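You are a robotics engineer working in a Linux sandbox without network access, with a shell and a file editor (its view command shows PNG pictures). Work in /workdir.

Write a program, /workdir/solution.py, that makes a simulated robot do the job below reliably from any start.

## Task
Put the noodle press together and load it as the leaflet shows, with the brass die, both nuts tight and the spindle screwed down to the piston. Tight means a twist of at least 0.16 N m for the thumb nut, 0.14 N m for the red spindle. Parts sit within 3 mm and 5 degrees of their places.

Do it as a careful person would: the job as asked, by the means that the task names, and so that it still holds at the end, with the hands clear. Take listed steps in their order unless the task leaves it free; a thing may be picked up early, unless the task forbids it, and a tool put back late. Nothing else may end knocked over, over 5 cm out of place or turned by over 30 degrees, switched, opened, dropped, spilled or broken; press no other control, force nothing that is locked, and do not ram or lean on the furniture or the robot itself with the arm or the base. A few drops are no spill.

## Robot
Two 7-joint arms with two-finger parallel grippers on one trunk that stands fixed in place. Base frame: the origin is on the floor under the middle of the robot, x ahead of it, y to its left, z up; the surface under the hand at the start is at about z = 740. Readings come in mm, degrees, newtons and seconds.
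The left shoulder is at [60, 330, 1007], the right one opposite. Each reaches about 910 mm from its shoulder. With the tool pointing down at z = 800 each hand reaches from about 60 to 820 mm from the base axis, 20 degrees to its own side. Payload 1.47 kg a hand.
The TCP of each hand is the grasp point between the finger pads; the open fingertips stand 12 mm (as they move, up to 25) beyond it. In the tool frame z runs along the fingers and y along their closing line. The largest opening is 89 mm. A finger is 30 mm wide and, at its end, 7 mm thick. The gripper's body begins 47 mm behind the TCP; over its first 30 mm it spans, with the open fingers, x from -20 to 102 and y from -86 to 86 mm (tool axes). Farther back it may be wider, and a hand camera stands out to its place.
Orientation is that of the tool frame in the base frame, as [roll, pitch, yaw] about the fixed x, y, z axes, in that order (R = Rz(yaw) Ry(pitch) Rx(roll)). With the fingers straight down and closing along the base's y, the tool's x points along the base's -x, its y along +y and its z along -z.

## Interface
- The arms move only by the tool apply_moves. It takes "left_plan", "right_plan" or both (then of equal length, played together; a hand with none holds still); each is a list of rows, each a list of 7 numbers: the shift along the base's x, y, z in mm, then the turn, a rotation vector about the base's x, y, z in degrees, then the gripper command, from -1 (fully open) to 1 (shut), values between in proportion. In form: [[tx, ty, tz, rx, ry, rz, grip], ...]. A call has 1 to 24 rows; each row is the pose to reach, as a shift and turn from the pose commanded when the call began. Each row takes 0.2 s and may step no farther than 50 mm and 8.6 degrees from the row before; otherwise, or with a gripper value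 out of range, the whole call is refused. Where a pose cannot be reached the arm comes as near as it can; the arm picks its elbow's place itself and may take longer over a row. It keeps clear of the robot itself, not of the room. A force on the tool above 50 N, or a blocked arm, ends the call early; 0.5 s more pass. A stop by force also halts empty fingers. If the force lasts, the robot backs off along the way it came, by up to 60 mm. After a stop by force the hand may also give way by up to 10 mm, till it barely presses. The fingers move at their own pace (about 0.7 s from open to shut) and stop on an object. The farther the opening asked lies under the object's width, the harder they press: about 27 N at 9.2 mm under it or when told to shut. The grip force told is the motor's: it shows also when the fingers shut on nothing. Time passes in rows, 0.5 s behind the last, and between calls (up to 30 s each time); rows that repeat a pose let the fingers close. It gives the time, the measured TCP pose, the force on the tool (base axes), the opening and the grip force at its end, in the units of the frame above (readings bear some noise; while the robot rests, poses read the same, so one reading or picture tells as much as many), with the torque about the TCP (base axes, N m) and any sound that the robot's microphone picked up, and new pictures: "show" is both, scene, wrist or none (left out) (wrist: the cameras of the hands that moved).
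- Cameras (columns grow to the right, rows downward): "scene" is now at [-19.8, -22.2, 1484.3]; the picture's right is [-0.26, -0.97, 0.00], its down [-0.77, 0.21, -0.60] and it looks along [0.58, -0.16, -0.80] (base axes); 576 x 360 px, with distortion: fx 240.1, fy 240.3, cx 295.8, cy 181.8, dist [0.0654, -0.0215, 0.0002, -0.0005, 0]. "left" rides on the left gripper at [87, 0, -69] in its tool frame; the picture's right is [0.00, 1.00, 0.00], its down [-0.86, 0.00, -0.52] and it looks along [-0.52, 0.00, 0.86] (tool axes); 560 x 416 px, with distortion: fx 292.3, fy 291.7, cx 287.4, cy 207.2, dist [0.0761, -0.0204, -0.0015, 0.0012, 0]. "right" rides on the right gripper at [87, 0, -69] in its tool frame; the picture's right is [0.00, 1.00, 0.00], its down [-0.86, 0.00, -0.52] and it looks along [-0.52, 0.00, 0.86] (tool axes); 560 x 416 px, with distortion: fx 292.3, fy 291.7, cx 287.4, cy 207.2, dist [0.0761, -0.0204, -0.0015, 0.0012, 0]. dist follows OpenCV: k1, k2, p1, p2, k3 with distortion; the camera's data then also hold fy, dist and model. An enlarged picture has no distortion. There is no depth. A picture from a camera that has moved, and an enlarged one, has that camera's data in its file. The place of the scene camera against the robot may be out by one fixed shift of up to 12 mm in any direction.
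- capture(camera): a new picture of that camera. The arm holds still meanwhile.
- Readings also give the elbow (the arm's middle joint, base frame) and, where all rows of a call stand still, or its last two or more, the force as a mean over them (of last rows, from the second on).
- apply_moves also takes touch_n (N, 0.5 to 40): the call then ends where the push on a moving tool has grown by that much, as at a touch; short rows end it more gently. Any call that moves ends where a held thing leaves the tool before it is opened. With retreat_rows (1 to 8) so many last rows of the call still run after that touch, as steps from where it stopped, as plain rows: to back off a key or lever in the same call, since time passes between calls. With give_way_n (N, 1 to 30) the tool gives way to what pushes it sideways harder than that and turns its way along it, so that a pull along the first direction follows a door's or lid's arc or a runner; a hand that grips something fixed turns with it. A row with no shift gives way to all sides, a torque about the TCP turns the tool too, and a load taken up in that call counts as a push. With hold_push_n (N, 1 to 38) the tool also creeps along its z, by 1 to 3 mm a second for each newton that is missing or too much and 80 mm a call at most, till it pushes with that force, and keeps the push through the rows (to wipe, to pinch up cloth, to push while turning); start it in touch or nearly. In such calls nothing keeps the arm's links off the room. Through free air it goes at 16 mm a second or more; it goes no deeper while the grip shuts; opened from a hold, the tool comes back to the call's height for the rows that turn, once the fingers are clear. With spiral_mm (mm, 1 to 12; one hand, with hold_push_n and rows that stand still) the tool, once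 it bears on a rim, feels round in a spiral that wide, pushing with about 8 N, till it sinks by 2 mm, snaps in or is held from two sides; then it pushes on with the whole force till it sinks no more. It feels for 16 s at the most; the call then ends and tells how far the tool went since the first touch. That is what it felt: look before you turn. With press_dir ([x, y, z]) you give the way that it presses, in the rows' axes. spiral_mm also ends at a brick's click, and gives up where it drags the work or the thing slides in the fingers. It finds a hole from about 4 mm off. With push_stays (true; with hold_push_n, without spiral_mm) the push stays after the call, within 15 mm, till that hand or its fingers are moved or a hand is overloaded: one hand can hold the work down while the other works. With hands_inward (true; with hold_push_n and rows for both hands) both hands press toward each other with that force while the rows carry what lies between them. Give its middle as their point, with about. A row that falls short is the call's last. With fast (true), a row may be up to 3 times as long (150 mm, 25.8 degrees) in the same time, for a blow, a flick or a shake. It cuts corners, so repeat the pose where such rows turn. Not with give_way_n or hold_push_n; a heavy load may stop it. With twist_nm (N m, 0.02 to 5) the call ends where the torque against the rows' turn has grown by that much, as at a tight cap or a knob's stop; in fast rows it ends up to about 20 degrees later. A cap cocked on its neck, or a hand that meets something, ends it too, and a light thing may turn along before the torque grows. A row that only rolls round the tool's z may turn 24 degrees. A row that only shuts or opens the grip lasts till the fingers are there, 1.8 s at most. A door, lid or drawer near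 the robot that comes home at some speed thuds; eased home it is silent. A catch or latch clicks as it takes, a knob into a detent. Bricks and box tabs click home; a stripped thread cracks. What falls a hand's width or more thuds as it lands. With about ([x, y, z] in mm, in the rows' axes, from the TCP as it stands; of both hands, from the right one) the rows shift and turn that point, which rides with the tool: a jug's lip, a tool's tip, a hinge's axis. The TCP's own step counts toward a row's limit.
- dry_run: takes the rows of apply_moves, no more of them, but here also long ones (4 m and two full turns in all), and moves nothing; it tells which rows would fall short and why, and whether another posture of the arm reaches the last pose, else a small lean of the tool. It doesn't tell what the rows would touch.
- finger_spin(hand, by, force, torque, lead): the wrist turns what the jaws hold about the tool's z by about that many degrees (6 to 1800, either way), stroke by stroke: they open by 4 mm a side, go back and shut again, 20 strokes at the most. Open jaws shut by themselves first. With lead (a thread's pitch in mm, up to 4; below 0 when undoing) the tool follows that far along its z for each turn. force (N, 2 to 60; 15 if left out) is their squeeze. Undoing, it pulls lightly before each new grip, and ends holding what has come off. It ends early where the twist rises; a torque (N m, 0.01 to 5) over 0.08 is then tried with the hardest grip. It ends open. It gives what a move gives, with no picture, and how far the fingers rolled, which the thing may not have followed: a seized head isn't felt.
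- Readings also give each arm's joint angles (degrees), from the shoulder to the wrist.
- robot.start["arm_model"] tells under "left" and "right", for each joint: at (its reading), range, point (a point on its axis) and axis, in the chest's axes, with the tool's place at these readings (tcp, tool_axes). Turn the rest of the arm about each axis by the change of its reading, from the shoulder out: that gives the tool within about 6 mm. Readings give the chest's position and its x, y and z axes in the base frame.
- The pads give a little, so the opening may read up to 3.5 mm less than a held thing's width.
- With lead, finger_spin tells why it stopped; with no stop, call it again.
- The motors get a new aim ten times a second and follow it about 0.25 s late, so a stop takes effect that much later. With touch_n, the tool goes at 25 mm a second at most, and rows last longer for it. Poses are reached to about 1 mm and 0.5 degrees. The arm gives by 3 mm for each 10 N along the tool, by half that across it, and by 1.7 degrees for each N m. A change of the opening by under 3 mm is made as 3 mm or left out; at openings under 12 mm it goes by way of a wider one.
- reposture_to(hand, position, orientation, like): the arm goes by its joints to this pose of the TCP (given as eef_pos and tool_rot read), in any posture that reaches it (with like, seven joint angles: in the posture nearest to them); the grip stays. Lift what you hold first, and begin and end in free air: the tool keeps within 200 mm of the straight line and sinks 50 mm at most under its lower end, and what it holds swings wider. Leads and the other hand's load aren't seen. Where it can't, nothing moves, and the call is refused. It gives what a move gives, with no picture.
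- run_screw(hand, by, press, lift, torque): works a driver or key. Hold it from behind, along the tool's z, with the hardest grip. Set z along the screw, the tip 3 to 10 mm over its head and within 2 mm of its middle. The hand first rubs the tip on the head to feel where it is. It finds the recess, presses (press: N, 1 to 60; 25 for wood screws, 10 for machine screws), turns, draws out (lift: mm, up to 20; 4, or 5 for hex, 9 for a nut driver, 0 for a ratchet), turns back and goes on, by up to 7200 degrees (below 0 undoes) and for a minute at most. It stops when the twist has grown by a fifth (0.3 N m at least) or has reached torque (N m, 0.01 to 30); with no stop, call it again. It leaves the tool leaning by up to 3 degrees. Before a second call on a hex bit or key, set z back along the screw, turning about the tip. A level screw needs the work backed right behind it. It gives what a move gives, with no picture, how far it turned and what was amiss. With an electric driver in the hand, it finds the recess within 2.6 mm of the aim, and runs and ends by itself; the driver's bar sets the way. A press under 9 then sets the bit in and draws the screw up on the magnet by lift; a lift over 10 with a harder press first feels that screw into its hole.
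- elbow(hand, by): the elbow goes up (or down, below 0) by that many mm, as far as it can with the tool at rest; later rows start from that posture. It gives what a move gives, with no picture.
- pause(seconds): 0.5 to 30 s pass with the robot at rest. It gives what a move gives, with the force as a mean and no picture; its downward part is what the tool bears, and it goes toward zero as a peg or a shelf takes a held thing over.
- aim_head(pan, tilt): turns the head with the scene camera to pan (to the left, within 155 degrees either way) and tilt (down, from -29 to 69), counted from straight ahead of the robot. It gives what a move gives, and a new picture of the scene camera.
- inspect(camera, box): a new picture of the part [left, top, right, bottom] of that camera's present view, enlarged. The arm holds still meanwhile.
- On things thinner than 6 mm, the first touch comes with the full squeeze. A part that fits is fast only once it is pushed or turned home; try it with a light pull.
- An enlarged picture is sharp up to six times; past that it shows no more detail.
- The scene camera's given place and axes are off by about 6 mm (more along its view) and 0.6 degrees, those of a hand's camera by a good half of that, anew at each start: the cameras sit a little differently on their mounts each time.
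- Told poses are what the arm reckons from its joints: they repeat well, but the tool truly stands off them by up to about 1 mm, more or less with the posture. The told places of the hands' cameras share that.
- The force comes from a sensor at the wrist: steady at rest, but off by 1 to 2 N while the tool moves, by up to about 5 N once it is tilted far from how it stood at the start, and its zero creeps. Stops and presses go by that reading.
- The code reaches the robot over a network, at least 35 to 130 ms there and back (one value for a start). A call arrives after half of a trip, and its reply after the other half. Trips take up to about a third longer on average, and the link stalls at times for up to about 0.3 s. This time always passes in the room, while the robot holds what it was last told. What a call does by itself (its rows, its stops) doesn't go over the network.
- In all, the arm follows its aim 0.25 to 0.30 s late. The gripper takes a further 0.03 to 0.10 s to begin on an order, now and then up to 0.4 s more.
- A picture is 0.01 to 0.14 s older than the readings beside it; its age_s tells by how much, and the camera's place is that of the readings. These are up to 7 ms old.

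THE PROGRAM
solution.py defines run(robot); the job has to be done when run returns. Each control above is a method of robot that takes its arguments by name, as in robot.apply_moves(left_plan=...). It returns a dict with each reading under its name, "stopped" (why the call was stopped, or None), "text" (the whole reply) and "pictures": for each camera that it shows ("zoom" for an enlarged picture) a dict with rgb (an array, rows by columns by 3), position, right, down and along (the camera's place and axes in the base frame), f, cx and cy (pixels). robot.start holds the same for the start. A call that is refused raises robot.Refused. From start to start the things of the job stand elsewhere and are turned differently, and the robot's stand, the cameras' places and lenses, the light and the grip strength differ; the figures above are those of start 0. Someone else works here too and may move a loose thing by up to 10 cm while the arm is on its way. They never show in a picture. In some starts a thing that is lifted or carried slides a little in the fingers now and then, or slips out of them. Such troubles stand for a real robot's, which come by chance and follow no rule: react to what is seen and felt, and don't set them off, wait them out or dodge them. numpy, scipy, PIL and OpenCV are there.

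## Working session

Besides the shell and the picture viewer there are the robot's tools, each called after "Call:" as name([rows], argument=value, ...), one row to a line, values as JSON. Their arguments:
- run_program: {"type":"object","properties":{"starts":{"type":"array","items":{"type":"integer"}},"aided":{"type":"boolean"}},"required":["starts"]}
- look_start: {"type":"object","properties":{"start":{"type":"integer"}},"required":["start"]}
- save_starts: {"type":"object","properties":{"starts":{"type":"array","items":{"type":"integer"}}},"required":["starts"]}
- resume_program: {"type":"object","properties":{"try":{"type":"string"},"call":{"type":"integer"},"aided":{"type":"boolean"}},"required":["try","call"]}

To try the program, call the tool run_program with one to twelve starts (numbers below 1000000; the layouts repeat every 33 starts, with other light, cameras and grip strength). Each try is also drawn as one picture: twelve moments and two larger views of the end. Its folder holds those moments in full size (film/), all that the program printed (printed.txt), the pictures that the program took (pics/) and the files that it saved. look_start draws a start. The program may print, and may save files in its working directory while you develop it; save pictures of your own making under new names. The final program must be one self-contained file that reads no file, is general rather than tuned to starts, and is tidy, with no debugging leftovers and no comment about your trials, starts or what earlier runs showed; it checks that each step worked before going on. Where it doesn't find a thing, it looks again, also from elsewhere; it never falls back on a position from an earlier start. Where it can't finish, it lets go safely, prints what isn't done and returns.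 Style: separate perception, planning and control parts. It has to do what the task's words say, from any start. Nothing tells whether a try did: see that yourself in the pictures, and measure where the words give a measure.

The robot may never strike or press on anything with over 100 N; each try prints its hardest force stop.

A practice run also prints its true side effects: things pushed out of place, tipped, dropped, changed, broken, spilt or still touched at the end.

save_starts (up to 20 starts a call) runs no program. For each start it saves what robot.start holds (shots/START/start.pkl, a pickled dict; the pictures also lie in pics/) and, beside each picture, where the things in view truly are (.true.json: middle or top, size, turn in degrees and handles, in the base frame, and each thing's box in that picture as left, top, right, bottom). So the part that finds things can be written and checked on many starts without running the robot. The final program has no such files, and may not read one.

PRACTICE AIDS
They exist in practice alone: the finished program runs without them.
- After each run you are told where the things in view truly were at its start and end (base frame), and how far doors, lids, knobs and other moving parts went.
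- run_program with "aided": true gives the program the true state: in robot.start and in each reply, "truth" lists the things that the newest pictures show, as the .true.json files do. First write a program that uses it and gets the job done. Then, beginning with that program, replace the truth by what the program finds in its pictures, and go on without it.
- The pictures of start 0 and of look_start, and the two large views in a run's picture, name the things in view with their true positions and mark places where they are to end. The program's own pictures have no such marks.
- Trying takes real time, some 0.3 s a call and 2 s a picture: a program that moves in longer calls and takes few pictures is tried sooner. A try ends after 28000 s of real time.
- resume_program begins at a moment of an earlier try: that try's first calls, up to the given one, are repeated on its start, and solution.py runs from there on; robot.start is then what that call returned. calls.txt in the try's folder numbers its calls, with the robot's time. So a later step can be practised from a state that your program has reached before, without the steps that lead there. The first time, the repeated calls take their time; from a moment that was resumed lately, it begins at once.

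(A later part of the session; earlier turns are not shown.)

```bash
cd /workdir && ls src && wc src/* && cat src/5_job.py
```

```text
0_head.py
1_geometry.py
2_perception.py
3_planning.py
4_control.py
5_job.py
    31    148   1039 src/0_head.py
   479   2692  20978 src/1_geometry.py
   566   3661  31649 src/2_perception.py
   685   4744  38440 src/3_planning.py
   410   2214  20016 src/4_control.py
   677   3701  35858 src/5_job.py
  2848  17160 147980 total


# ======================================================================================
# The job
# ======================================================================================

PARKED = {"left": (430, 400, 1230, 0, 0, 0), "right": (430, -300, 1230, 0, 0, 0)}
MOST_SETBACKS = 15

# How a part is offered to the two posts, try by try.
NUDGES = [pose((x, y, 0), rotation(Z * yaw)) for x, y, yaw in (
    (0, 0, 0), (0, 1.1, 0.8), (0, -1.1, -0.8), (0, 1.1, -0.8), (0, -1.1, 0.8),
    (2, 0, 0), (-2, 0, 0), (0, 2.2, 0), (0, -2.2, 0))]

# A thread's pitch, and in N m the torque that is tight enough and the one aimed at.
Thread = collections.namedtuple("Thread", "pitch enough torque", defaults=(0.28,))

# A step of the leaflet: the part, what it sits on and where, how far above that it is set down, the heights above
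# that at which it enters something, the last stretch over which it is a snug fit, and its thread.
Step = collections.namedtuple("Step", "shape base place fall narrows snug thread", defaults=(0.0, None))
STEPS = [
    Step(DISH, STAND, (0, 0, 24.5), 0, (4,)),
    Step(CRADLE, STAND, (0, 0, 76), 0, (139, 112)),
    Step(DIE, CRADLE, (0, 0, 8), 0, (8,)),
    Step(BARREL, DIE, (0, 0, 12.7), 0, (7,)),
    Step(DOUGH, BARREL, (0, 0, 0), 32, (38,)),
    Step(PISTON, BARREL, (0, 0, 53), 0.9, (16,), snug=12),
    Step(BAR, STAND, (0, 0, 188), 0, (27,)),
    Step(NUT, STAND, (POST_X, 0, 202), 9, (4,), thread=Thread(1.5, 0.185)),
    Step(NUT, STAND, (-POST_X, 0, 202), 9, (4,), thread=Thread(1.5, 0.185)),
    Step(SPINDLE, BAR, (0, 0, -4), 17, (4,), thread=Thread(4.0, 0.185)),
]


class Job:
    def __init__(self, robot):
        self.rig = Rig(robot)
        self.hands = self.rig.hands
        self.scene = None
        self.press = []  # the stand and the parts that are known to sit in it
        self.pending = None  # the part that has been set in but isn't checked yet
        self.last_seen = None  # where a part that has gone missing was last known to be
        self.doubted = []  # things that a look from above didn't confirm
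        self.tries = collections.Counter()  # the grips tried in the present step, by hand and family
        self.failed_puts = 0  # with the present grip
        self.homes = []  # where the stand belongs, while it is drawn aside

    @property
    def stand(self):
        return self.press[0]

    @property
    def steps_left(self):
        return STEPS[max(len(self.press) - 1, 0):]

    # --- getting about ---

    def go(self, hand, tool, opening=None):
        if opening is not None:
            hand.asked = opening
        width = hand.opening if hand.load is not None else max(hand.opening, hand.asked)
        other = self.hands[other_side(hand.side)]
        hand.travel(plan_route(self.scene, hand.side, hand.tool, tool, width, hand.load, other.balls))

    def park(self, *hands):
        for hand in hands:
            parked = tool_of(hand.side, PARKED[hand.side])
            if hand.misses(parked, 20, 10):
                self.go(hand, parked)

    def take_turn(self, side):
        """The hand of a side, with the other one out of its way."""
        self.park(self.hands[other_side(side)])
        return self.hands[side]

    def unfold(self):
        """Brings both arms from any start into their easy posture, clear of the head's view."""
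        for hand in sorted(self.hands.values(), key=lambda hand: hand.side == "left"):
            here = stance_of(hand.side, hand.tool)
            wound = hand.joints[6] * (-1 if hand.side == "left" else 1)
            here[5] += 360 * round((wound - here[5]) / 360)
            above = np.array([here[0], max(here[1], PARKED["right"][1]), max(here[2], 1130), *here[3:]])
            hand.travel([here, above, np.array(PARKED[hand.side], float)])

    # --- getting to know the room ---

    def survey(self):
        """Finds the stand, calibrates the cameras on it, and finds what else is on the table."""
        self.persist(self.unfold)
        self.find_stand()
        for side in sorted(SIDES, key=lambda side: -length(self.stand.centre - SHOULDERS[side])):
            if not any(self.persist(self.calibrate_hand, side) for _ in range(3)):
                print(f"the {side} camera sees the stand poorly")
        self.persist(self.park, *self.hands.values())
        self.rig.aim_head()
        close = self.rig.head_close()
        self.calibrate_head(close)
        close.camera = close.camera @ self.rig.head_error
        table, leaflets = find_room(self.rig.head_picture())
        self.scene = Scene(table, leaflets + self.press)
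        self.scene.things += find_missing(close, self.scene)
        show(close, self.scene.things, "head")

    def find_stand(self):
        for aim in ((0, 52), (20, 45), (-20, 45), (0, 62)):
            self.rig.aim_head(*aim)
            wide = self.rig.head_picture()
            self.scene = Scene(*find_room(wide))
            self.press = search(wide, STAND, WORK_AREA, self.scene, slack=6)[:1]
            if self.press:
                self.stand.frame[2, 3] = TABLE_Z
                self.scene.things.append(self.stand)
                return
        raise Trouble("the stand is nowhere to be seen", final=True)

    def calibrate_head(self, view):
        """Finds how the head's camera truly sits from where it sees the stand."""
        seen = Scan(view, STAND, *around(self.stand.centre, 50)).candidates(0, 1)[0]
        rough = inverse(view.camera) @ shifted(view.camera, self.stand.frame[:3, 3] - seen.frame[:3, 3])
        results = []
        for ahead in (-12, 0, 12):
            first = rough @ pose(ahead * unit(carry(inverse(view.camera), self.stand.centre)))
            error, stand = calibrate([View(view.rgb, view.camera @ first, view.f, *view.centre)], [self.stand.frame],
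                                     (0.5, 0.5, 0.1), (6, 6, 7, 0.4, 0.4, 0.4))
            results.append((stand.score, first @ error))
        self.rig.head_error = max(results, key=lambda result: result[0])[1]
        trace("head", self.rig.head_error[:3, 3], rotation_vector(self.rig.head_error[:3, :3]), [round(r[0], 2) for r in results])

    def calibrate_hand(self, side):
        """Finds how a hand's camera truly sits and where the stand is; tells whether the views of it agree."""
        hand = self.take_turn(side)
        hand.camera_error = np.eye(4)
        tools = varied(*viewpoints(self.scene, hand.side, self.stand.centre - 25 * Z, (290, 370, 470, 590)), 4)
        views, hiders = [], []
        for tool in sorted(tools, key=lambda tool: stance_of(hand.side, tool)[5]):
            self.go(hand, tool, FULL_OPENING)
            views.append(hand.picture(self.stand.skin, 25))
            hiders.append(hand.fingers)
        guesses = [Scan(view, STAND, *around(self.stand.centre, 130)).candidates(0, 1)[0].frame for view in views]
        hand.camera_error, stand = calibrate(views, guesses, (8, 8, 2), (3.5, 3.5, 6, 0.35, 0.35, 0.35), hiders)
        trace("calibrated", hand.side, hand.camera_error[:3, 3], rotation_vector(hand.camera_error[:3, :3]), stand.score, stand.frame[:3, 3], bearing(stand.frame[:3, 0]))
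        self.stand.frame = stand.frame
        return stand.score > 0.42

    def loose(self, shape):
        return [thing for thing in self.scene.of(shape) if thing not in self.press]

    def is_doubted(self, thing):
        return any(other.shape is thing.shape and length(other.centre - thing.centre) < 15 for other in self.doubted)

    def forget(self, thing):
        """Counts a thing as missing, so that it is looked for anew."""
        self.scene.things.remove(thing)
        self.last_seen = thing.centre

    def look_from_elsewhere(self, target, distances, used=()):
        """Has a hand's camera look at a point, from another direction than the eyes used; gives that hand."""
        options = []
        for side in SIDES:
            for tool, cost in zip(*viewpoints(self.scene, side, target, distances)):
                apart = min((angle_between(carry(tool, CAMERA_AT[:3, 3]) - target, eye - target) for eye in used),
                            default=0)
                options.append((cost - min(apart, 50) / 10, side, tool))
        for _, side, tool in sorted(options, key=lambda option: option[0])[:5]:
            with contextlib.suppress(Trouble):
                self.go(self.take_turn(side), tool, FULL_OPENING)
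                return self.hands[side]
        return None

    def lookouts(self):
        """Goes from one view of the table to the next: near the last trace, from the head, then all over.

        Each gives a picture, the rectangle to search in it, the camera's way to enlarge, and the fingers in view.
        """
        near = self.stand.centre if self.last_seen is None else self.last_seen
        places = [carry(self.stand.frame, (x, y, 0))[:2] for x, y in ((0, 130), (0, -130), (170, 0), (-170, 0))]
        places += list(itertools.product((380, 600, 800), range(-480, 600, 260)))
        places.sort(key=lambda place: length(place - near[:2]))
        for place in ([] if self.last_seen is None else [near[:2]]) + [None] + places:
            if place is None:
                self.park(*self.hands.values())
                yield self.rig.head_close(), WORK_AREA, self.rig.head_picture, None
            elif self.scene.on_table(np.array([[*place, TABLE_Z]])):
                hand = self.look_from_elsewhere(np.append(place, TABLE_Z), (330, 420, 520))
                if hand:
                    yield hand.picture(), around(place, 220), hand.picture, hand.fingers

    def find(self, shape, needed=1):
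        """Makes sure that enough loose things of a shape are known, and looks for one that has just gone missing."""
        enough = len(self.loose(shape)) >= needed
        if enough and self.last_seen is None:
            return
        for count, (view, area, enlarge, fingers) in enumerate(self.lookouts()):
            show(view, [], "search")
            seen = spot(view, shape, area, self.scene, enlarge, fingers)
            found = seen is not None and (seen.is_plain or self.stands_a_closer_look(seen, view.eye))
            if found or count > 0 and enough:
                self.last_seen = None
                if found:
                    self.take_note(seen)
                return
        raise Trouble(f"the {shape.name} is nowhere to be seen", final=True)

    def take_note(self, thing):
        """Adds a thing that has turned up to the scene, and measures its neighbours anew, which it may have nudged."""
        neighbours = [other for shape in dict.fromkeys(ON_TABLE) for other in self.loose(shape)
                      if other.distance(thing.skin).min() < 15]
        self.scene.things.append(thing)
        for other in neighbours:
            hand = self.look_from_elsewhere(other.centre, (220, 290, 380))
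            if hand:
                self.look_for(hand, other)

    def stands_a_closer_look(self, seen, eye):
        """Whether a thing that was faintly seen from an eye also shows from near by and from another side."""
        if seen.trust < Sighting.FAINT or self.is_doubted(seen):
            return False
        hand = self.look_from_elsewhere(seen.centre, (220, 290, 380), [eye])
        if hand and self.look_for(hand, seen):
            return True
        self.doubted.append(seen)
        return False

    # --- taking ---

    def look_for(self, hand, thing):
        """Measures a loose thing from above and tells whether it is there; a faint likeness counts only in place."""
        scene, view = self.scene.without(thing), hand.picture(thing.skin, 20)
        if not thing.lies_on_table:
            seen = best_fit([view], thing.shape, [thing.frame], (3, 3, 3, 5, 5, 4), hider(scene.things, hand.fingers))
            trace("look up there", thing.shape.name, seen.centre - thing.centre, seen.score)
            show(view, [seen], "look")
            if seen.score > Sighting.LIKELY:
                thing.frame = nearest_twin(thing.shape, seen.frame, thing.frame)
                return True
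        seen = search_about(view, thing, scene, hand.fingers)
        trace("look", thing.shape.name, seen and (seen.centre - thing.centre, round(seen.trust, 2), round(seen.rank, 2), round(seen.colour, 2), round(lean(seen.frame), 1)))
        show(view, [seen] if seen else [], "look")
        if seen and seen.trust < (Sighting.FAINT + 0.06 if length(seen.centre - thing.centre) < 6 else Sighting.LIKELY):
            seen = None
        if seen is None or seen.trust < Sighting.SURE:
            wide = hand.picture()
            show(wide, [], "search")
            other = spot(wide, thing.shape, around(thing.centre, 130), scene, hand.picture, hand.fingers)
            if other and other.trust > Sighting.LIKELY and (seen is None or length(other.centre - seen.centre) > 6):
                seen = most_trusted(seen, other)
        if seen:
            thing.frame = nearest_twin(thing.shape, seen.frame, thing.frame)
        return seen is not None

    def reach_for(self, thing, way):
        """Brings the hand of a plan over a thing, and sees that this still lies as planned; gives the hand."""
        hand, grip = self.take_turn(way.side), way.grip
        planned = thing.frame = way.frames[0]
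        self.tries[way.side, grip.family] += 1
        self.go(hand, backed(thing.frame @ grip.frame, HOVER), roomy_opening(grip.width))
        found_again = self.is_doubted(thing)
        if not self.look_for(hand, thing) and not found_again:
            self.forget(thing)
            self.doubted.append(thing)
            raise Trouble(f"the {thing.shape.name} isn't where it was seen")
        if thing.shape is SPINDLE:
            thing.frame = rolled_like(thing.frame, planned)
        change = inverse(planned) @ thing.frame
        if length(change[:3, 3]) > 12 or length(rotation_vector(change[:3, :3])) > 15:
            raise Trouble(f"the {thing.shape.name} lies differently than seen before")
        self.doubted = [other for other in self.doubted if not found_again or other.shape is not thing.shape]
        return hand

    def pick(self, thing, way, lift):
        """Takes a thing with the hand and grip of a plan, and lifts it."""
        hand = self.reach_for(thing, way)
        hand.close_on(thing.shape, thing.frame @ way.grip.frame, way.grip.width)
        hand.load, self.failed_puts = Thing(thing.shape, inverse(hand.tool) @ thing.frame), 0
        self.scene.things.remove(thing)
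        if hand.straight(shifted(hand.tool, lift), 10, rest=1, **({} if thing.lies_on_table else {"touch_n": 15.0})):
            self.scene.things.append(hand.held)
            hand.let_go()
< truncated lines 293-401 >
...e taken any more once the press has grown."""
        built = [Thing(earlier.shape, self.seat_of(earlier)) for earlier in STEPS[:STEPS.index(step)]]
        for hand in self.hands.values():
            if hand.load is not None:
                self.lay_down(hand)
        self.find(step.shape, 1 + sum(thing.shape is step.shape for thing in built))
        later = self.scene.adding(*built)
        for thing in self.loose(step.shape):
            if self.homes or np.isinf(cost_to_take(later, thing, slack=-0.3)):
                self.make_way(thing)
                for care in CARE:
                    picks, puts = self.holds_for(later, thing, step, care)
                    plan = best_carries([picks]) and plan_relay(self.scene.adding(*self.homes), picks, puts)
                    trace("forward", thing.shape.name, care, plan and plan.cost)
                    if plan:
                        self.lay_down(self.pick(thing, plan.take, picks.shift), plan.take.frames[1])
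                        break
                self.put_stand_back()

    def make_way(self, thing):
        """Draws the bare stand aside, if it keeps both hands from a thing."""
        blocked, free = (cost_to_take(scene, thing, **CARE[-1])
                         for scene in (self.scene, self.scene.without(self.stand)))
        plan = np.isinf(blocked) and np.isfinite(free) and plan_drag_aside(self.scene, self.stand, thing)
        if plan:
            self.homes = self.homes or [Thing(STAND, self.stand.frame)]
            self.drag_stand(plan)

    def put_stand_back(self):
        """Brings the stand back near its place, by a short way, since it turns as it is pushed."""
        for home in self.homes * 3:
            way = (home.centre - self.stand.centre) * (1, 1, 0)
            plan = plan_drag(self.scene, self.stand, way - 20 * unit(way))
            if length(way) > 35 and np.isfinite(plan.cost):
                self.drag_stand(plan)
        self.homes = []

    def drag_stand(self, plan):
        """Draws the stand along, allowing for the fingertips' way to the rim of its recess, and measures it anew."""
        hand, tool = self.take_turn(plan.take.side), self.stand.frame @ plan.take.grip.frame
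        self.go(hand, backed(tool, HOVER), roomy_opening(0))
        hand.drag(tool, plan.shift + 6 * unit(plan.shift), 14.0)
        self.stand.frame = shifted(self.stand.frame, plan.shift)
        trace("stand expected", self.stand.frame[:3, 3], bearing(self.stand.frame[:3, 0]))
        self.calibrate_hand(hand.side)

    # --- putting ---

    def seat_of(self, step, above=0.0):
        bases = ([thing.frame for thing in self.press if thing.shape is step.base]
                 or [self.seat_of(earlier) for earlier in STEPS if earlier.shape is step.base])
        return pose(carry(bases[0], step.place) + Z * above, self.stand.frame[:3, :3])

    @staticmethod
    def rise_for(step):
        return max(step.narrows) + 15.0

    @staticmethod
    def wishes_for(step):
        return {"upright": 3.0 if step.shape is NUT else 1.0, "threaded": step.thread is not None}

    def measure_press(self, hand, riders=()):
        """Sees where the press stands, as the hand's camera has it from here."""
        parts = self.press + list(riders)
        view = hand.picture(np.vstack([thing.skin for thing in parts]), 10)
        hidden_by = hider(parts + ([hand.held] if hand.load else []), hand.fingers)

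        def fit_from(start):
            move_together(parts, shifted(start, Z * (TABLE_Z - start[2, 3])))
            return fit_thing([view], self.stand, (2, 2, 0.7, 0, 0, 0.5), hidden_by, riders=parts[1:])
        known = self.stand.frame
        seen = fit_from(known)
        trace("press", seen.frame[:3, 3] - known[:3, 3], wrap(bearing(seen.frame[:3, 0]) - bearing(known[:3, 0])), round(seen.score, 2))
        if seen.score < 0.36:
            view = hand.picture()
            guesses = Scan(view, STAND, *around(known[:3, 3], 130)).candidates(0, 2)
            guesses = [fit_thing([view], guess, (5, 5, 0, 0, 0, 2), reach=14.0) for guess in guesses]
            others = [fit_from(nearest_twin(STAND, guess.frame, known)) for guess in guesses]
            trace("press wider", [(t.frame[:3, 3] - known[:3, 3], t.score) for t in others])
            seen = max([seen] + [other for other in others if other.score > max(seen.score + 0.08, 0.38)],
                       key=lambda thing: thing.score)
        move_together(parts, seen.frame)
        show(view, parts, "press", hidden_by)
        if length(seen.frame[:3, 3] - known[:3, 3]) > 10 or angle_between(seen.frame[:3, 0], known[:3, 0]) > 5:
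            raise Trouble("the press stands elsewhere than before")

    def put(self, hand, step):
        """Sets the load into its place in the press, or onto its thread, and lets go."""
        rise = self.rise_for(step)
        for extra in (0, 4, 8) if step.shape is DOUGH else (0,):
            cost, goal = self.present_holds(hand, self.seat_of(step, step.fall + extra), rise,
                                            **self.wishes_for(step)).best(hand.side, 0)
            if np.isfinite(cost):
                step = step._replace(fall=step.fall + extra, narrows=[narrow - extra for narrow in step.narrows])
                break
        else:
            self.failed_puts = 2
            raise Trouble(f"the {step.shape.name} can't be put as it sits in the fingers")
        yaw = pose(axes=self.stand.frame[:3, :3].T @ goal[:3, :3])

        def aim(above, nudge=NUDGES[0]):
            return self.seat_of(step, step.fall + above) @ nudge @ yaw @ inverse(hand.load.frame)
        self.failed_puts += 1
        self.take_aim(hand, aim(rise))
        hand.straight(aim(rise - 3))
        hand.straight(aim(rise - 7))
        hand.tare()
        try:
            if step.shape in (CRADLE, BAR):
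                self.find_posts(hand, functools.partial(aim, rise - 10))
            self.insert(hand, step)
        except Trouble:
            if hand.is_holding() and not hand.draw_out(aim(rise)[2, 3]):
                hand.set_opening(roomy_opening(hand.opening))
            raise
        self.pending = Thing(step.shape, hand.held.frame if step.thread else self.seat_of(step))
        self.scene.things.append(self.pending)
        hand.let_go()

    def take_aim(self, hand, tool):
        """Measures load and press from a tool pose, or from beside it if a broad load would hide the press's top."""
        if hand.load.shape in (CRADLE, BAR, SPINDLE):
            skin = np.vstack([thing.skin for thing in self.press])
            tool = plan_lookout(self.scene, hand.side, tool, hand.opening, hand.load,
                                skin[skin[:, 2] > TABLE_Z + POST_TOP - 29])
        self.go(hand, tool)
        if self.measure_load(hand) > 8:
            raise Trouble(f"the {hand.load.shape.name} has slid in the fingers")
        self.measure_press(hand)

    def find_posts(self, hand, aim):
        """Gets the load a little way onto both posts; aim gives the tool's pose just above them for a nudge."""
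        for nudge in NUDGES:
            hand.straight(aim(nudge))
            if hand.dip(10.0):
                return
            hand.draw_out(aim(nudge)[2, 3] + 5)
            self.measure_load(hand, self.press)
        raise Trouble(f"the {hand.load.shape.name} doesn't find both posts")

    def insert(self, hand, step):
        """Lowers the load into the press by feel, and sees that it is down and hasn't just crept up in the fingers."""
        near_enough = 1.4 if step.snug else min(4.5, 0.55 * min(step.narrows))

        def height():
            return hand.held.frame[2, 3] - self.seat_of(step, step.fall)[2, 3]
        for attempt in range(1 if step.shape is DOUGH else 3):
            if attempt == 1 and not step.snug:
                hand.spiral_in()
                self.measure_load(hand, self.press)
            hand.lower(hand.tool[2, 3] - height(), step.narrows, step.snug)
            if not step.snug or height() > near_enough:  # a snug part that is down is too hidden to be measured
                self.measure_load(hand, self.press)
            trace("inserted", height())
            if lean(hand.held.frame) > (15 if step.shape is DOUGH else 5):
                raise Trouble(f"the {step.shape.name} has caught on one side")
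            if height() <= near_enough:
                break
        else:
            raise Trouble(f"the {step.shape.name} doesn't go in; it stays {height():.0f} mm too high")
        if step.thread:
            centre = hand.held.centre
            hand.start_thread(centre, free_turn(self.scene, hand.side, hand.tool, centre, hand.opening), step.thread)

    def tighten(self, thing, step):
        """Screws a part that sits on its thread down until it is tight."""
        travel = thing.frame[2, 3] - self.seat_of(step)[2, 3]
        plan = plan_strokes(Holds(self.scene, step.shape, rolled_like(self.seat_of(step), thing.frame),
                                  Z * max(travel, 1), [thing], spacing=step.shape.period or 15))
        trace("strokes", plan.side, plan.grip.family, plan.angle, round(plan.cost, 1), "travel", travel)
        hand, thing.frame = self.take_turn(plan.side), shifted(plan.frame, Z * travel)
        self.go(hand, backed(thing.frame @ plan.grip.frame, HOVER), roomy_opening(plan.grip.width))
        self.measure_press(hand, [thing])
        view = hand.picture(thing.skin, 15)
        seen = best_fit([view], step.shape, [thing.frame], (1.5, 1.5, 3, 0, 0, 10 if step.shape.period else 0),
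                        hider(self.press, hand.fingers))
        trace("on thread", seen.centre - thing.centre, seen.score)
        show(view, [seen], "thread")
        if seen.score < 0.45:
            self.give_up_pending(None)
        thing.frame = nearest_twin(step.shape, seen.frame, thing.frame)
        hand.close_on(step.shape, thing.frame @ plan.grip.frame, plan.grip.width)
        try:
            torque = hand.screw(thing, self.seat_of(step)[2, 3], plan.angle, step.thread)
        finally:
            hand.let_go()
        print(f"the {step.shape.name} is tight at {torque:.2f} N m")
        thing.frame = rolled_like(self.seat_of(step), thing.frame)

    def confirm(self, thing, step):
        """Checks by sight that a part sits in its place; in doubt, it looks from elsewhere too."""
        hand, eyes = min(self.hands.values(), key=lambda hand: length(hand.tool[:3, 3] - thing.centre)), []
        spread = (2, 2, 2.5, 2, 2, 10 if thing.shape is SPINDLE else 1)
        most_shift, most_lean = (4.5, 8.0) if thing.shape is DOUGH else (3.0, 3.5)  # the dough has play in the barrel
        least_score = {CRADLE: 0.42, BAR: 0.42, SPINDLE: 0.5}.get(thing.shape, 0.6)  # round seats look like their parts
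        for _ in range(3):
            self.measure_press(hand, [thing])
            view, hidden_by = hand.picture(thing.skin, 15), hider(self.press, hand.fingers)
            seen = best_fit([view], thing.shape, [thing.frame], spread, hidden_by)
            miss = seen.centre - thing.centre
            trace("placed", thing.shape.name, self.stand.frame[:3, :3].T @ miss, lean(seen.frame), seen.score)
            show(view, [seen], "placed", hidden_by)
            in_line = seen.score > least_score and np.abs(miss[:2]).max() < most_shift and lean(seen.frame) < most_lean
            if in_line and abs(miss[2]) < most_shift:
                thing.frame = shifted(thing.frame, miss * (0.5, 0.5, 0))
                return
            eyes.append(view.eye)
            hand = len(eyes) < 3 and self.look_from_elsewhere(thing.centre, (190, 260, 340), eyes)
            if not hand:
                break
        if step.thread and in_line and miss[2] > 0:
            thing.frame = shifted(thing.frame, Z * miss[2])
            raise Trouble(f"the {thing.shape.name} isn't screwed down yet")
        self.give_up_pending(seen if seen.score > least_score else None)

    def give_up_pending(self, seen):
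        """Counts the part that was set in as loose again: where it is seen, or else as missing."""
        thing, self.pending = self.pending, None
        if seen:
            thing.frame = seen.frame
        else:
            self.forget(thing)
        raise Trouble(f"the {thing.shape.name} doesn't sit in its place")

    # --- the course of the job ---

    def install(self, step):
        if self.pending is None:
            self.put(self.fetch(step), step)
        if step.thread:
            self.tighten(self.pending, step)
        self.confirm(self.pending, step)
        self.press.append(self.pending)
        self.pending = None

    def recover(self):
        """After a setback: finds out what the hands still hold, and draws the empty ones back."""
        for hand in self.hands.values():
            if hand.load is not None and not hand.is_holding():
                trace("lost", hand.load.shape.name, "at", hand.held.centre)
                held, step = hand.held, self.steps_left[0]
                seat = self.seat_of(step, step.fall if step.thread else 0)
                if held.shape is step.shape and length((held.frame - seat)[:2, 3]) < 10:
                    self.pending = Thing(step.shape, seat)
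                    self.scene.things.append(self.pending)
                else:
                    self.last_seen = held.centre
                hand.let_go()
            elif hand.load is None and self.scene and self.scene.hand_gap(hand.side, hand.tool[None], hand.opening) < 8:
                hand.let_go()

    def persist(self, action, *arguments):
        """Does something, again after each setback, and gives its result."""
        for setbacks in itertools.count():
            dump(self, len(self.press) - 1)
            try:
                if setbacks:
                    self.recover()
                result = action(*arguments)
                self.tries.clear()
                return result
            except Trouble as trouble:
                print(f"setback: {trouble}")
                if trouble.final or setbacks >= MOST_SETBACKS:
                    raise

    def complete(self):
        for action, step in itertools.product((self.bring_forward, self.install), self.steps_left):
            self.persist(action, step)

    def withdraw(self, hand):
        """Lays down what a hand may hold, and takes it clear of the work."""
        if hand.load is not None:
            self.lay_down(hand)
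        if self.scene:
            self.park(hand)


def run(robot):
    job = Job(robot)
    try:
        job.survey()
        job.complete()
        print("the press is put together and loaded")
    except Exception as trouble:
        print(f"stopped: {trouble}")
        trace(traceback.format_exc())
        print("not done: " + ", ".join(step.shape.name for step in job.steps_left))
    for hand in sorted(job.hands.values(), key=lambda hand: hand.load is not None):
        with contextlib.suppress(Trouble):
            job.persist(job.withdraw, hand)
```

```bash
cd /workdir && cat src/4_*.py
```

```text
# ======================================================================================
# Control
# ======================================================================================

ROWS_PER_CALL, LONGEST_ROW = 24, (49.0, 8.5)
GIVE = np.array([0.15, 0.15, 0.3])  # mm that the tool gives for each newton, in its own axes
TWIST_GIVE = 1.7  # degrees for each N m
DOUGH_SQUEEZE = 6.5  # mm under its width: enough to carry it, far from denting it


class Rig:
    """The robot with its latest readings."""

    def __init__(self, robot):
        self.robot, self.readings = robot, robot.start
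        self.hands = {side: Hand(self, side) for side in SIDES}
        self.head, self.head_error = None, np.eye(4)

    def call(self, name, **arguments):
        try:
            reply = getattr(self.robot, name)(**arguments)
        except self.robot.Refused as refusal:
            raise Trouble(f"{name} was refused: {refusal}") from None
        if "left_eef_pos" in reply:
            self.readings = reply
        return reply

    def picture(self, camera, box, error):
        view = View.of(self.call("inspect", camera=camera, box=[int(round(edge)) for edge in box])["pictures"]["zoom"])
        view.camera = view.camera @ error
        return view

    def size_of(self, camera):
        return np.array(np.shape(self.robot.start["pictures"][camera]["rgb"])[1::-1], float)

    def enlarged(self, camera, frame, error, points=None, margin=0.0):
        """A picture of a camera that stands at a frame, enlarged to some points and a margin in mm around them."""
        lens, size = self.robot.start["pictures"][camera], self.size_of(camera)
        if points is None:
            return self.picture(camera, (0, 0, *size), error)
        seen = carry(inverse(frame), points)
        depths = np.maximum(seen[:, 2:], 30.0)
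        pixels = np.clip((lens["cx"], lens["cy"]) + lens["f"] * seen[:, :2] / depths, 0, size)
        span = np.ptp(pixels, axis=0) + 2 * (margin + 3) * lens["f"] / depths.min()
        half = size * np.clip((span / size).max(), 1 / 6, 1) / 2
        middle = np.clip((pixels.min(0) + pixels.max(0)) / 2, half, size - half)
        return self.picture(camera, np.append(middle - half, middle + half), error)

    def head_picture(self, points=None, margin=0.0):
        return self.enlarged("scene", self.head.camera @ self.head_error, self.head_error, points, margin)

    def aim_head(self, pan=0, tilt=52):
        self.head = View.of(self.call("aim_head", pan=pan, tilt=tilt)["pictures"]["scene"])

    def head_close(self):
        """One sharp picture of the work area, joined from enlarged tiles."""
        (near, right), (far, left) = WORK_AREA
        corners = self.head.project([(near, left, TABLE_Z), (near, right, TABLE_Z), (far + 20, 0, TABLE_Z + 90),
                                     (near, 0, TABLE_Z)])
        columns, rows = self.size_of("scene")
        first, last, top, bottom = max(corners[0, 0], 0), min(corners[1, 0], columns), corners[2, 1], corners[3, 1]
        width = max((last - first + 12) / 3, (bottom - top + 6) / 2 * columns / rows)
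        height = width * rows / columns
        return View.joined([self.picture("scene", (column, row, column + width, row + height), self.head_error)
                            for row in (top, bottom - height) for column in np.linspace(first, last - width, 3)])


class Hand:
    """One arm with its gripper and camera; load is what it holds, as a Thing in the tool frame."""

    def __init__(self, rig, side):
        self.rig, self.side = rig, side
        self.asked, self.load, self.free = FULL_OPENING, None, None
        self.camera_error = np.eye(4)

    def _reading(self, name):
        return np.array(self.rig.readings[f"{self.side}_{name}"], float)

    @property
    def tool(self):
        return pose(self._reading("eef_pos"),
                    Rotation.from_euler("xyz", self._reading("tool_rot"), degrees=True).as_matrix())

    @property
    def opening(self):
        return float(self._reading("grip_width"))

    @property
    def joints(self):
        return self._reading("joint angles")

    @property
    def fingers(self):
        return fingers_at(self.tool, self.opening)

    @property
    def balls(self):
        return arm_balls(self.side, self.tool, self.opening, self.load)

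    @property
    def held(self):
        """The load where it is now."""
        return Thing(self.load.shape, self.tool @ self.load.frame)

    def picture(self, points=None, margin=0.0):
        return self.rig.enlarged(self.side, self.tool @ CAMERA_AT @ self.camera_error, self.camera_error, points,
                                 margin)

    # --- motions ---

    def play(self, rows, **guards):
        """Plays rows of shift, turn and opening; tells whether a guard has ended them."""
        plan = [[*map(float, row[:6]), float(np.clip(1 - 2 * row[6] / FULL_OPENING, -1, 1))] for row in rows]
        stop = self.rig.call("apply_moves", **{f"{self.side}_plan": plan}, **guards)["stopped"]
        self.heed_slip(stop)
        if stop and not ("asked" in stop or "left the tool" in stop or "spiral_mm" in guards):
            raise Trouble(f"the {self.side} arm stopped: {stop}")
        return bool(stop)

    def heed_slip(self, stop):
        if stop and "left the tool" in stop and self.load is not None:
            raise Trouble(f"the {self.load.shape.name} slipped in the {self.side} hand")

    def follow(self, tools, rest=0, **guards):
        """Goes through tool poses, one per row, and rests at the last."""
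        origin = self.tool
        tools = [each for leg in zip([origin, *tools], tools)
                 for each in stepped(*leg, *LONGEST_ROW)] + [tools[-1]] * rest
        for first in range(0, len(tools), ROWS_PER_CALL):
            part = tools[first:first + ROWS_PER_CALL]
            rows = [[*(tool[:3, 3] - origin[:3, 3]), *rotation_vector(tool[:3, :3] @ origin[:3, :3].T), self.asked]
                    for tool in part]
            if self.play(rows, **guards):
                return True
            origin = part[-1]
        return False

    def straight(self, tool, step=20.0, rest=0, **guards):
        """Goes straight to a pose nearby."""
        return self.follow(stepped(self.tool, tool, step, 4.0), rest, **guards)

    def travel(self, route):
        """Follows a planned route; where the wrist swings far, it goes in stages, so that the arm keeps its posture."""
        tools = poses_along(self.side, route, 42.0 if self.load is None else 32.0, 7.5, eased=True)
        twists = Postures(self.side, tools).joints[:, 4]
        stages = np.abs(np.diff(twists, prepend=twists[0])).cumsum() // 45
        way_back = [self.tool]
        for stage in np.unique(stages):
            end = tools[stages == stage][-1]
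            posture = Postures(self.side, end)
            self.follow(tools[stages == stage], rest=1)
            way_back[:0] = tools[stages == stage][::-1]
            if self.misses(end, 6.0, 3.0) or np.abs(self.joints - posture.readings).max() > 18:
                self.reposture(end)
                if self.misses(end, 6.0, 3.0) or length(self._reading("elbow") - posture.elbow) > 90:
                    self.straight(way_back[1])
                    self.follow(way_back[1:], rest=1)
                    raise Trouble(f"the {self.side} arm doesn't get to its aim in a good posture")

    def misses(self, tool, shift, angle):
        miss = inverse(tool) @ self.tool
        return length(miss[:3, 3]) > shift or length(rotation_vector(miss[:3, :3])) > angle

    def reposture(self, tool):
        """Brings the arm into the posture that the plans count on, if need be with the elbow raised first."""
        posture = Postures(self.side, tool)
        aim = {"hand": self.side, "position": tool[:3, 3].tolist(), "like": posture.readings.tolist(),
               "orientation": Rotation.from_matrix(tool[:3, :3]).as_euler("xyz", degrees=True).tolist()}
        with contextlib.suppress(Trouble):
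            try:
                self.rig.call("reposture_to", **aim)
            except Trouble:
                trace("reposture refused")
                self.rig.call("elbow", hand=self.side,
                              by=float(np.clip(posture.elbow[2] - self._reading("elbow")[2], 20, 200)))
                self.rig.call("reposture_to", **aim)
        self.heed_slip(self.rig.readings["stopped"])

    def set_opening(self, opening):
        self.asked = opening
        self.play([[0, 0, 0, 0, 0, 0, opening]] * 2)

    def rest(self):
        self.set_opening(self.asked)

    def is_holding(self):
        forces = []
        for _ in range(4):
            self.rest()
            forces.append(self._reading("gripper_force"))
        return self.opening > 3.5 and np.mean(forces) > 0.7

    def close_on(self, shape, tool, width):
        """Comes along the tool's axis to a pose and grips a thing of some width there."""
        self.straight(backed(tool, HOVER - 15))
        if self.straight(tool, 5, touch_n=5.0) and self.misses(tool, 3, 3):
            self.straight(backed(tool, HOVER))
            raise Trouble(f"the fingers met something on their way to the {shape.name}")
        self.straight(tool)
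        self.tare()
        soft = shape is DOUGH
        self.set_opening(width - DOUGH_SQUEEZE if soft else 0.0)
        trace("closed", shape.name, self.opening, self._reading("gripper_force"), "push", self.push)
        if soft and not self.is_holding() or abs(self.opening + soft * DOUGH_SQUEEZE - width) > 6.0:
            self.set_opening(roomy_opening(width))
            self.straight(backed(tool, HOVER))
            raise Trouble(f"the fingers didn't close on the {shape.name}")

    def let_go(self):
        """Opens the fingers, if they grip, and draws back along the tool's axis."""
        soft, self.load = self.load is not None and self.load.shape is DOUGH, None
        if self.asked < self.opening - 1 or soft:
            self.set_opening(roomy_opening(self.opening + DOUGH_SQUEEZE * soft))
        self.straight(plan_retreat(self.side, self.tool), 15, rest=1)

    # --- feeling ---

    def tare(self):
        """Takes the present force and torque as those of a free tool."""
        self.rest()
        self.free = np.array([self._reading("ft_force"), self._reading("torque")]) @ self.tool[:3, :3]

    @property
    def push(self):
        return self._reading("ft_force") - self.tool[:3, :3] @ self.free[0]

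    @property
    def twist(self):
        return self._reading("torque") - self.tool[:3, :3] @ self.free[1]

    def give_way(self, down_force, sideways=1.0):
        """Shifts and turns the tool so that it presses down with a force, and is relieved of what pushes it aside."""
        axes = self.tool[:3, :3]
        shift = axes @ (GIVE * (axes.T @ (self.push * (sideways, sideways, 1) - down_force * Z)))
        self.play([[*shift, 0, 0, sideways * TWIST_GIVE * self.twist[2], self.asked]] * 2)

    def feel_down(self, seat_height, narrows=(), beyond=3.5):
        """Sinks until the load touches something, at most so far beyond its seat.

        It goes slowly at the narrows, which are given as heights above the seat.
        """
        here, heights = self.tool, [self.tool[2, 3] - seat_height]
        while heights[-1] > -beyond:
            step = 1.5 if any(-3 < heights[-1] - narrow < 8 for narrow in (0, *narrows)) else 4.5
            heights.append(max(heights[-1] - step, -beyond))
        return self.follow([shifted(here, Z * (height - heights[0])) for height in heights[1:] or heights], touch_n=3.0)

    def ease_down(self, seat_height, hardest):
        """Presses the load on while giving way to the side; tells whether it has come loose or home."""
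        heights = [self.tool[2, 3]]
        while len(heights) < 25:
            left = heights[-1] - seat_height
            wanted = min(max(self.push[2], 0) + np.clip(left / GIVE[2], 3.5, 6.0), hardest(left))
            self.give_way(wanted, 1.6)
            heights.append(self.tool[2, 3])
            trace("   ease", round(heights[-1] - seat_height, 1), self.push, self.twist)
            if heights[-1] < seat_height + 0.6 or (heights[0] - heights[-1] > 2 and self.push[2] < 2):
                return True
            if len(heights) > 4 and heights[-4] - heights[-1] < 0.25 and self.push[2] > wanted - 2.5:
                break
        return False

    def spiral_in(self):
        """Feels round for the hole under the load."""
        trace("   spiral from", self.tool[2, 3])
        self.play([[0, 0, 0, 0, 0, 0, self.asked]] * 2, hold_push_n=9.0, press_dir=[0, 0, -1], spiral_mm=3.5)
        trace("   spiral to", self.tool[2, 3])
        self.give_way(0.5)

    def lower(self, seat_height, narrows, snug=0.0):
        """Lowers the load until it bears on its seat or sticks.

        Over the last, snug stretch it gets a firm push, but none past its seat: springing back, it would lift what it
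        sits in.
        """
        gentle = 2.0 if self.load.shape is DOUGH else 10.0
        for _ in range(8):
            self.feel_down(seat_height, narrows, 0.0 if snug else 3.5)
            left = self.tool[2, 3] - seat_height
            trace("lower left", round(left, 2))
            if left <= 0.8:
                return
            loose = self.ease_down(seat_height, lambda height: 36.0 if height < snug else gentle)
            self.give_way(0.5)
            if not loose or self.tool[2, 3] < seat_height + 1.5:
                return

    def dip(self, depth):
        """Sinks by a depth while giving way to the side; tells whether the load then hangs free."""
        bottom = shifted(self.tool, Z * -depth)
        self.straight(bottom, 1.5, touch_n=3.0)
        self.rest()
        for _ in range(7):
            trace("   dip", self.tool[2, 3] - bottom[2, 3], self.push, self.twist)
            if self.tool[2, 3] < bottom[2, 3] + 1.5:
                return self.push[2] < (1.0 if length(self.twist[:2]) > 0.08 else 3.0)
            self.give_way(min(max(self.push[2], 0) + 6.0, 10.0), 1.6)
        return False

    def draw_out(self, height):
        """Sets a caught load level again and lifts the tool to a height; tells whether the load has come free."""
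        for _ in range(5):
            self.give_way(0.0)
            held = self.held
            if 1.5 < lean(held.frame) < 12:
                level = turned_about(self.tool, held.centre, swing(held.frame[:3, 2], Z))
                sinking = (held.skin - carry(level, self.load.skin))[:, 2].max()
                self.straight(shifted(level, Z * sinking), 2, touch_n=12.0)
            if not self.straight(shifted(self.tool, Z * max(height - self.tool[2, 3], 0)), 5, touch_n=12.0):
                return True
        return False

    def drag(self, tool, shift, push):
        """Sets the shut fingertips on a thing, and draws it along the table under a push."""
        self.set_opening(0.0)
        self.straight(shifted(tool, Z * 10))
        self.feel_down(tool[2, 3] - 4, (4,))
        trace("drag from", self.tool[:3, 3], "planned", tool[:3, 3], self._reading("ft_force"), self.tool[:3, 2])
        end = self.tool[:3, 3] + shift
        for _ in range(3):
            left = (end - self.tool[:3, 3]) * (1, 1, 0)
            if length(left) > 4:
                self.straight(shifted(self.tool, left), 6, rest=2, hold_push_n=push, press_dir=[0, 0, -1])
                trace("drag to", self.tool[:3, 3], self._reading("ft_force"))
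        show(self.picture(), [], "dragged")
        self.straight(shifted(self.tool, Z * LIFT), 10, rest=1)
        self.set_opening(roomy_opening(0))

    # --- screwing ---

    def twist_about(self, centre):
        """The torque with which the load resists a clockwise turn about an upright axis."""
        return self.twist[2] + np.cross(self.tool[:3, 3] - centre, self.push)[2] / 1000

    def turn_down(self, centre, angle, pitch, **guards):
        """Turns clockwise about an upright axis and follows a thread; gives the angle turned."""
        start = self.tool
        tools = [shifted(turned_about(start, centre, Z * -part), Z * -pitch * part / 360)
                 for part in np.linspace(0, angle, 1 + math.ceil(angle / 8))[1:]]
        self.follow(tools, rest=0 if guards else 1, **guards)
        return (-rotation_vector(self.tool[:3, :3] @ start[:3, :3].T)[2] + 90) % 360 - 90

    def start_thread(self, centre, angle, thread):
        """Gives a load on its thread a first turn under a light push, and tries with a light pull that it holds."""
        for part in np.diff(np.linspace(0, angle, 1 + math.ceil(angle / 45))):
            self.give_way(4.0)
            self.turn_down(centre, part, thread.pitch, twist_nm=thread.torque)
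            trace("   first turn", round(part), self.tool[2, 3], self.push, self.twist_about(centre))
        self.give_way(0.0)
        start = self.tool[2, 3]
        for _ in range(12):
            self.straight(shifted(self.tool, Z * 1.7), rest=1)
            trace("   pull", self.tool[2, 3], self.push)
            if self.push[2] < -3.0 or self.tool[2, 3] > start + 5:
                break
        if self.push[2] >= -3.0:
            raise Trouble(f"the {self.load.shape.name} doesn't catch its thread")
        self.give_way(0.0)

    def stroke(self, centre, angle, thread, creeps=0):
        """One stroke on a thread, until it is tight or the fingers slip; gives the angle turned and the highest torque.

        It creeps from degree to degree where the torque rises, and for so many steps at its beginning.
        """
        turned = torque = peak = 0.0
        while turned < angle + (12 if torque > 0.3 * thread.torque else -4):
            if creeps > 0 or torque > 0.25 * thread.torque:
                creep = 2.0 if torque < 0.65 * thread.torque else 1.0
                self.turn_down(centre, creep, thread.pitch)
                turned, creeps = turned + creep, creeps - 1
            else:
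                turned += max(self.turn_down(centre, angle - turned, thread.pitch, twist_nm=0.6 * thread.torque), 1.0)
                self.rest()
                creeps = 1
            torque = self.twist_about(centre)
            peak = max(peak, torque)
            trace("   stroke" if creeps == 1 else "   creep", round(turned), "z", self.tool[2, 3], self.push, "twist", torque)
            if peak >= thread.torque or peak > max(thread.enough, torque / 0.7):
                break
        return turned, peak

    def screw(self, thing, seat_height, angle, thread):
        """Screws a gripped thing down stroke by stroke, to about a height, until it is tight; gives the torque reached.

        Where the fingers slip before the thread's full torque, it takes three strokes in a row that reach enough.
        """
        start, centre, sunk, peaks = self.tool, thing.centre, 0.0, []
        wide, travel = roomy_opening(self.opening), thing.frame[2, 3] - seat_height
        while sunk < travel + 4.0:
            before = self.tool
            self.give_way(1.5)
            start = shifted(start, (self.tool - before)[:3, 3] * (1, 1, 0))
            turned, peak = self.stroke(centre, angle, thread, 4 if peaks else 0)
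            peaks = peaks + [peak] if peak > thread.enough else []
            sunk += thread.pitch * turned / 360
            thing.frame[2, 3] = seat_height + max(travel - sunk, 0)
            lever = np.eye(3) - rotation(Z * -turned)
            centre += lever.T @ self.push * GIVE[0] / (lever[0] @ lever[0] + 0.5)
            self.give_way(0.0)
            self.set_opening(wide)
            if peak >= thread.torque or len(peaks) == 3:
                return max(peaks)
            grip = shifted(start, Z * -min(sunk, travel))
            self.follow([turned_about(grip, centre, Z * -part)
                         for part in np.linspace(turned, 0, 1 + math.ceil(turned / 8))[1:]], rest=1)
            self.tare()
            self.set_opening(0.0)
        raise Trouble(f"the {thing.shape.name} turns without coming tight")
```

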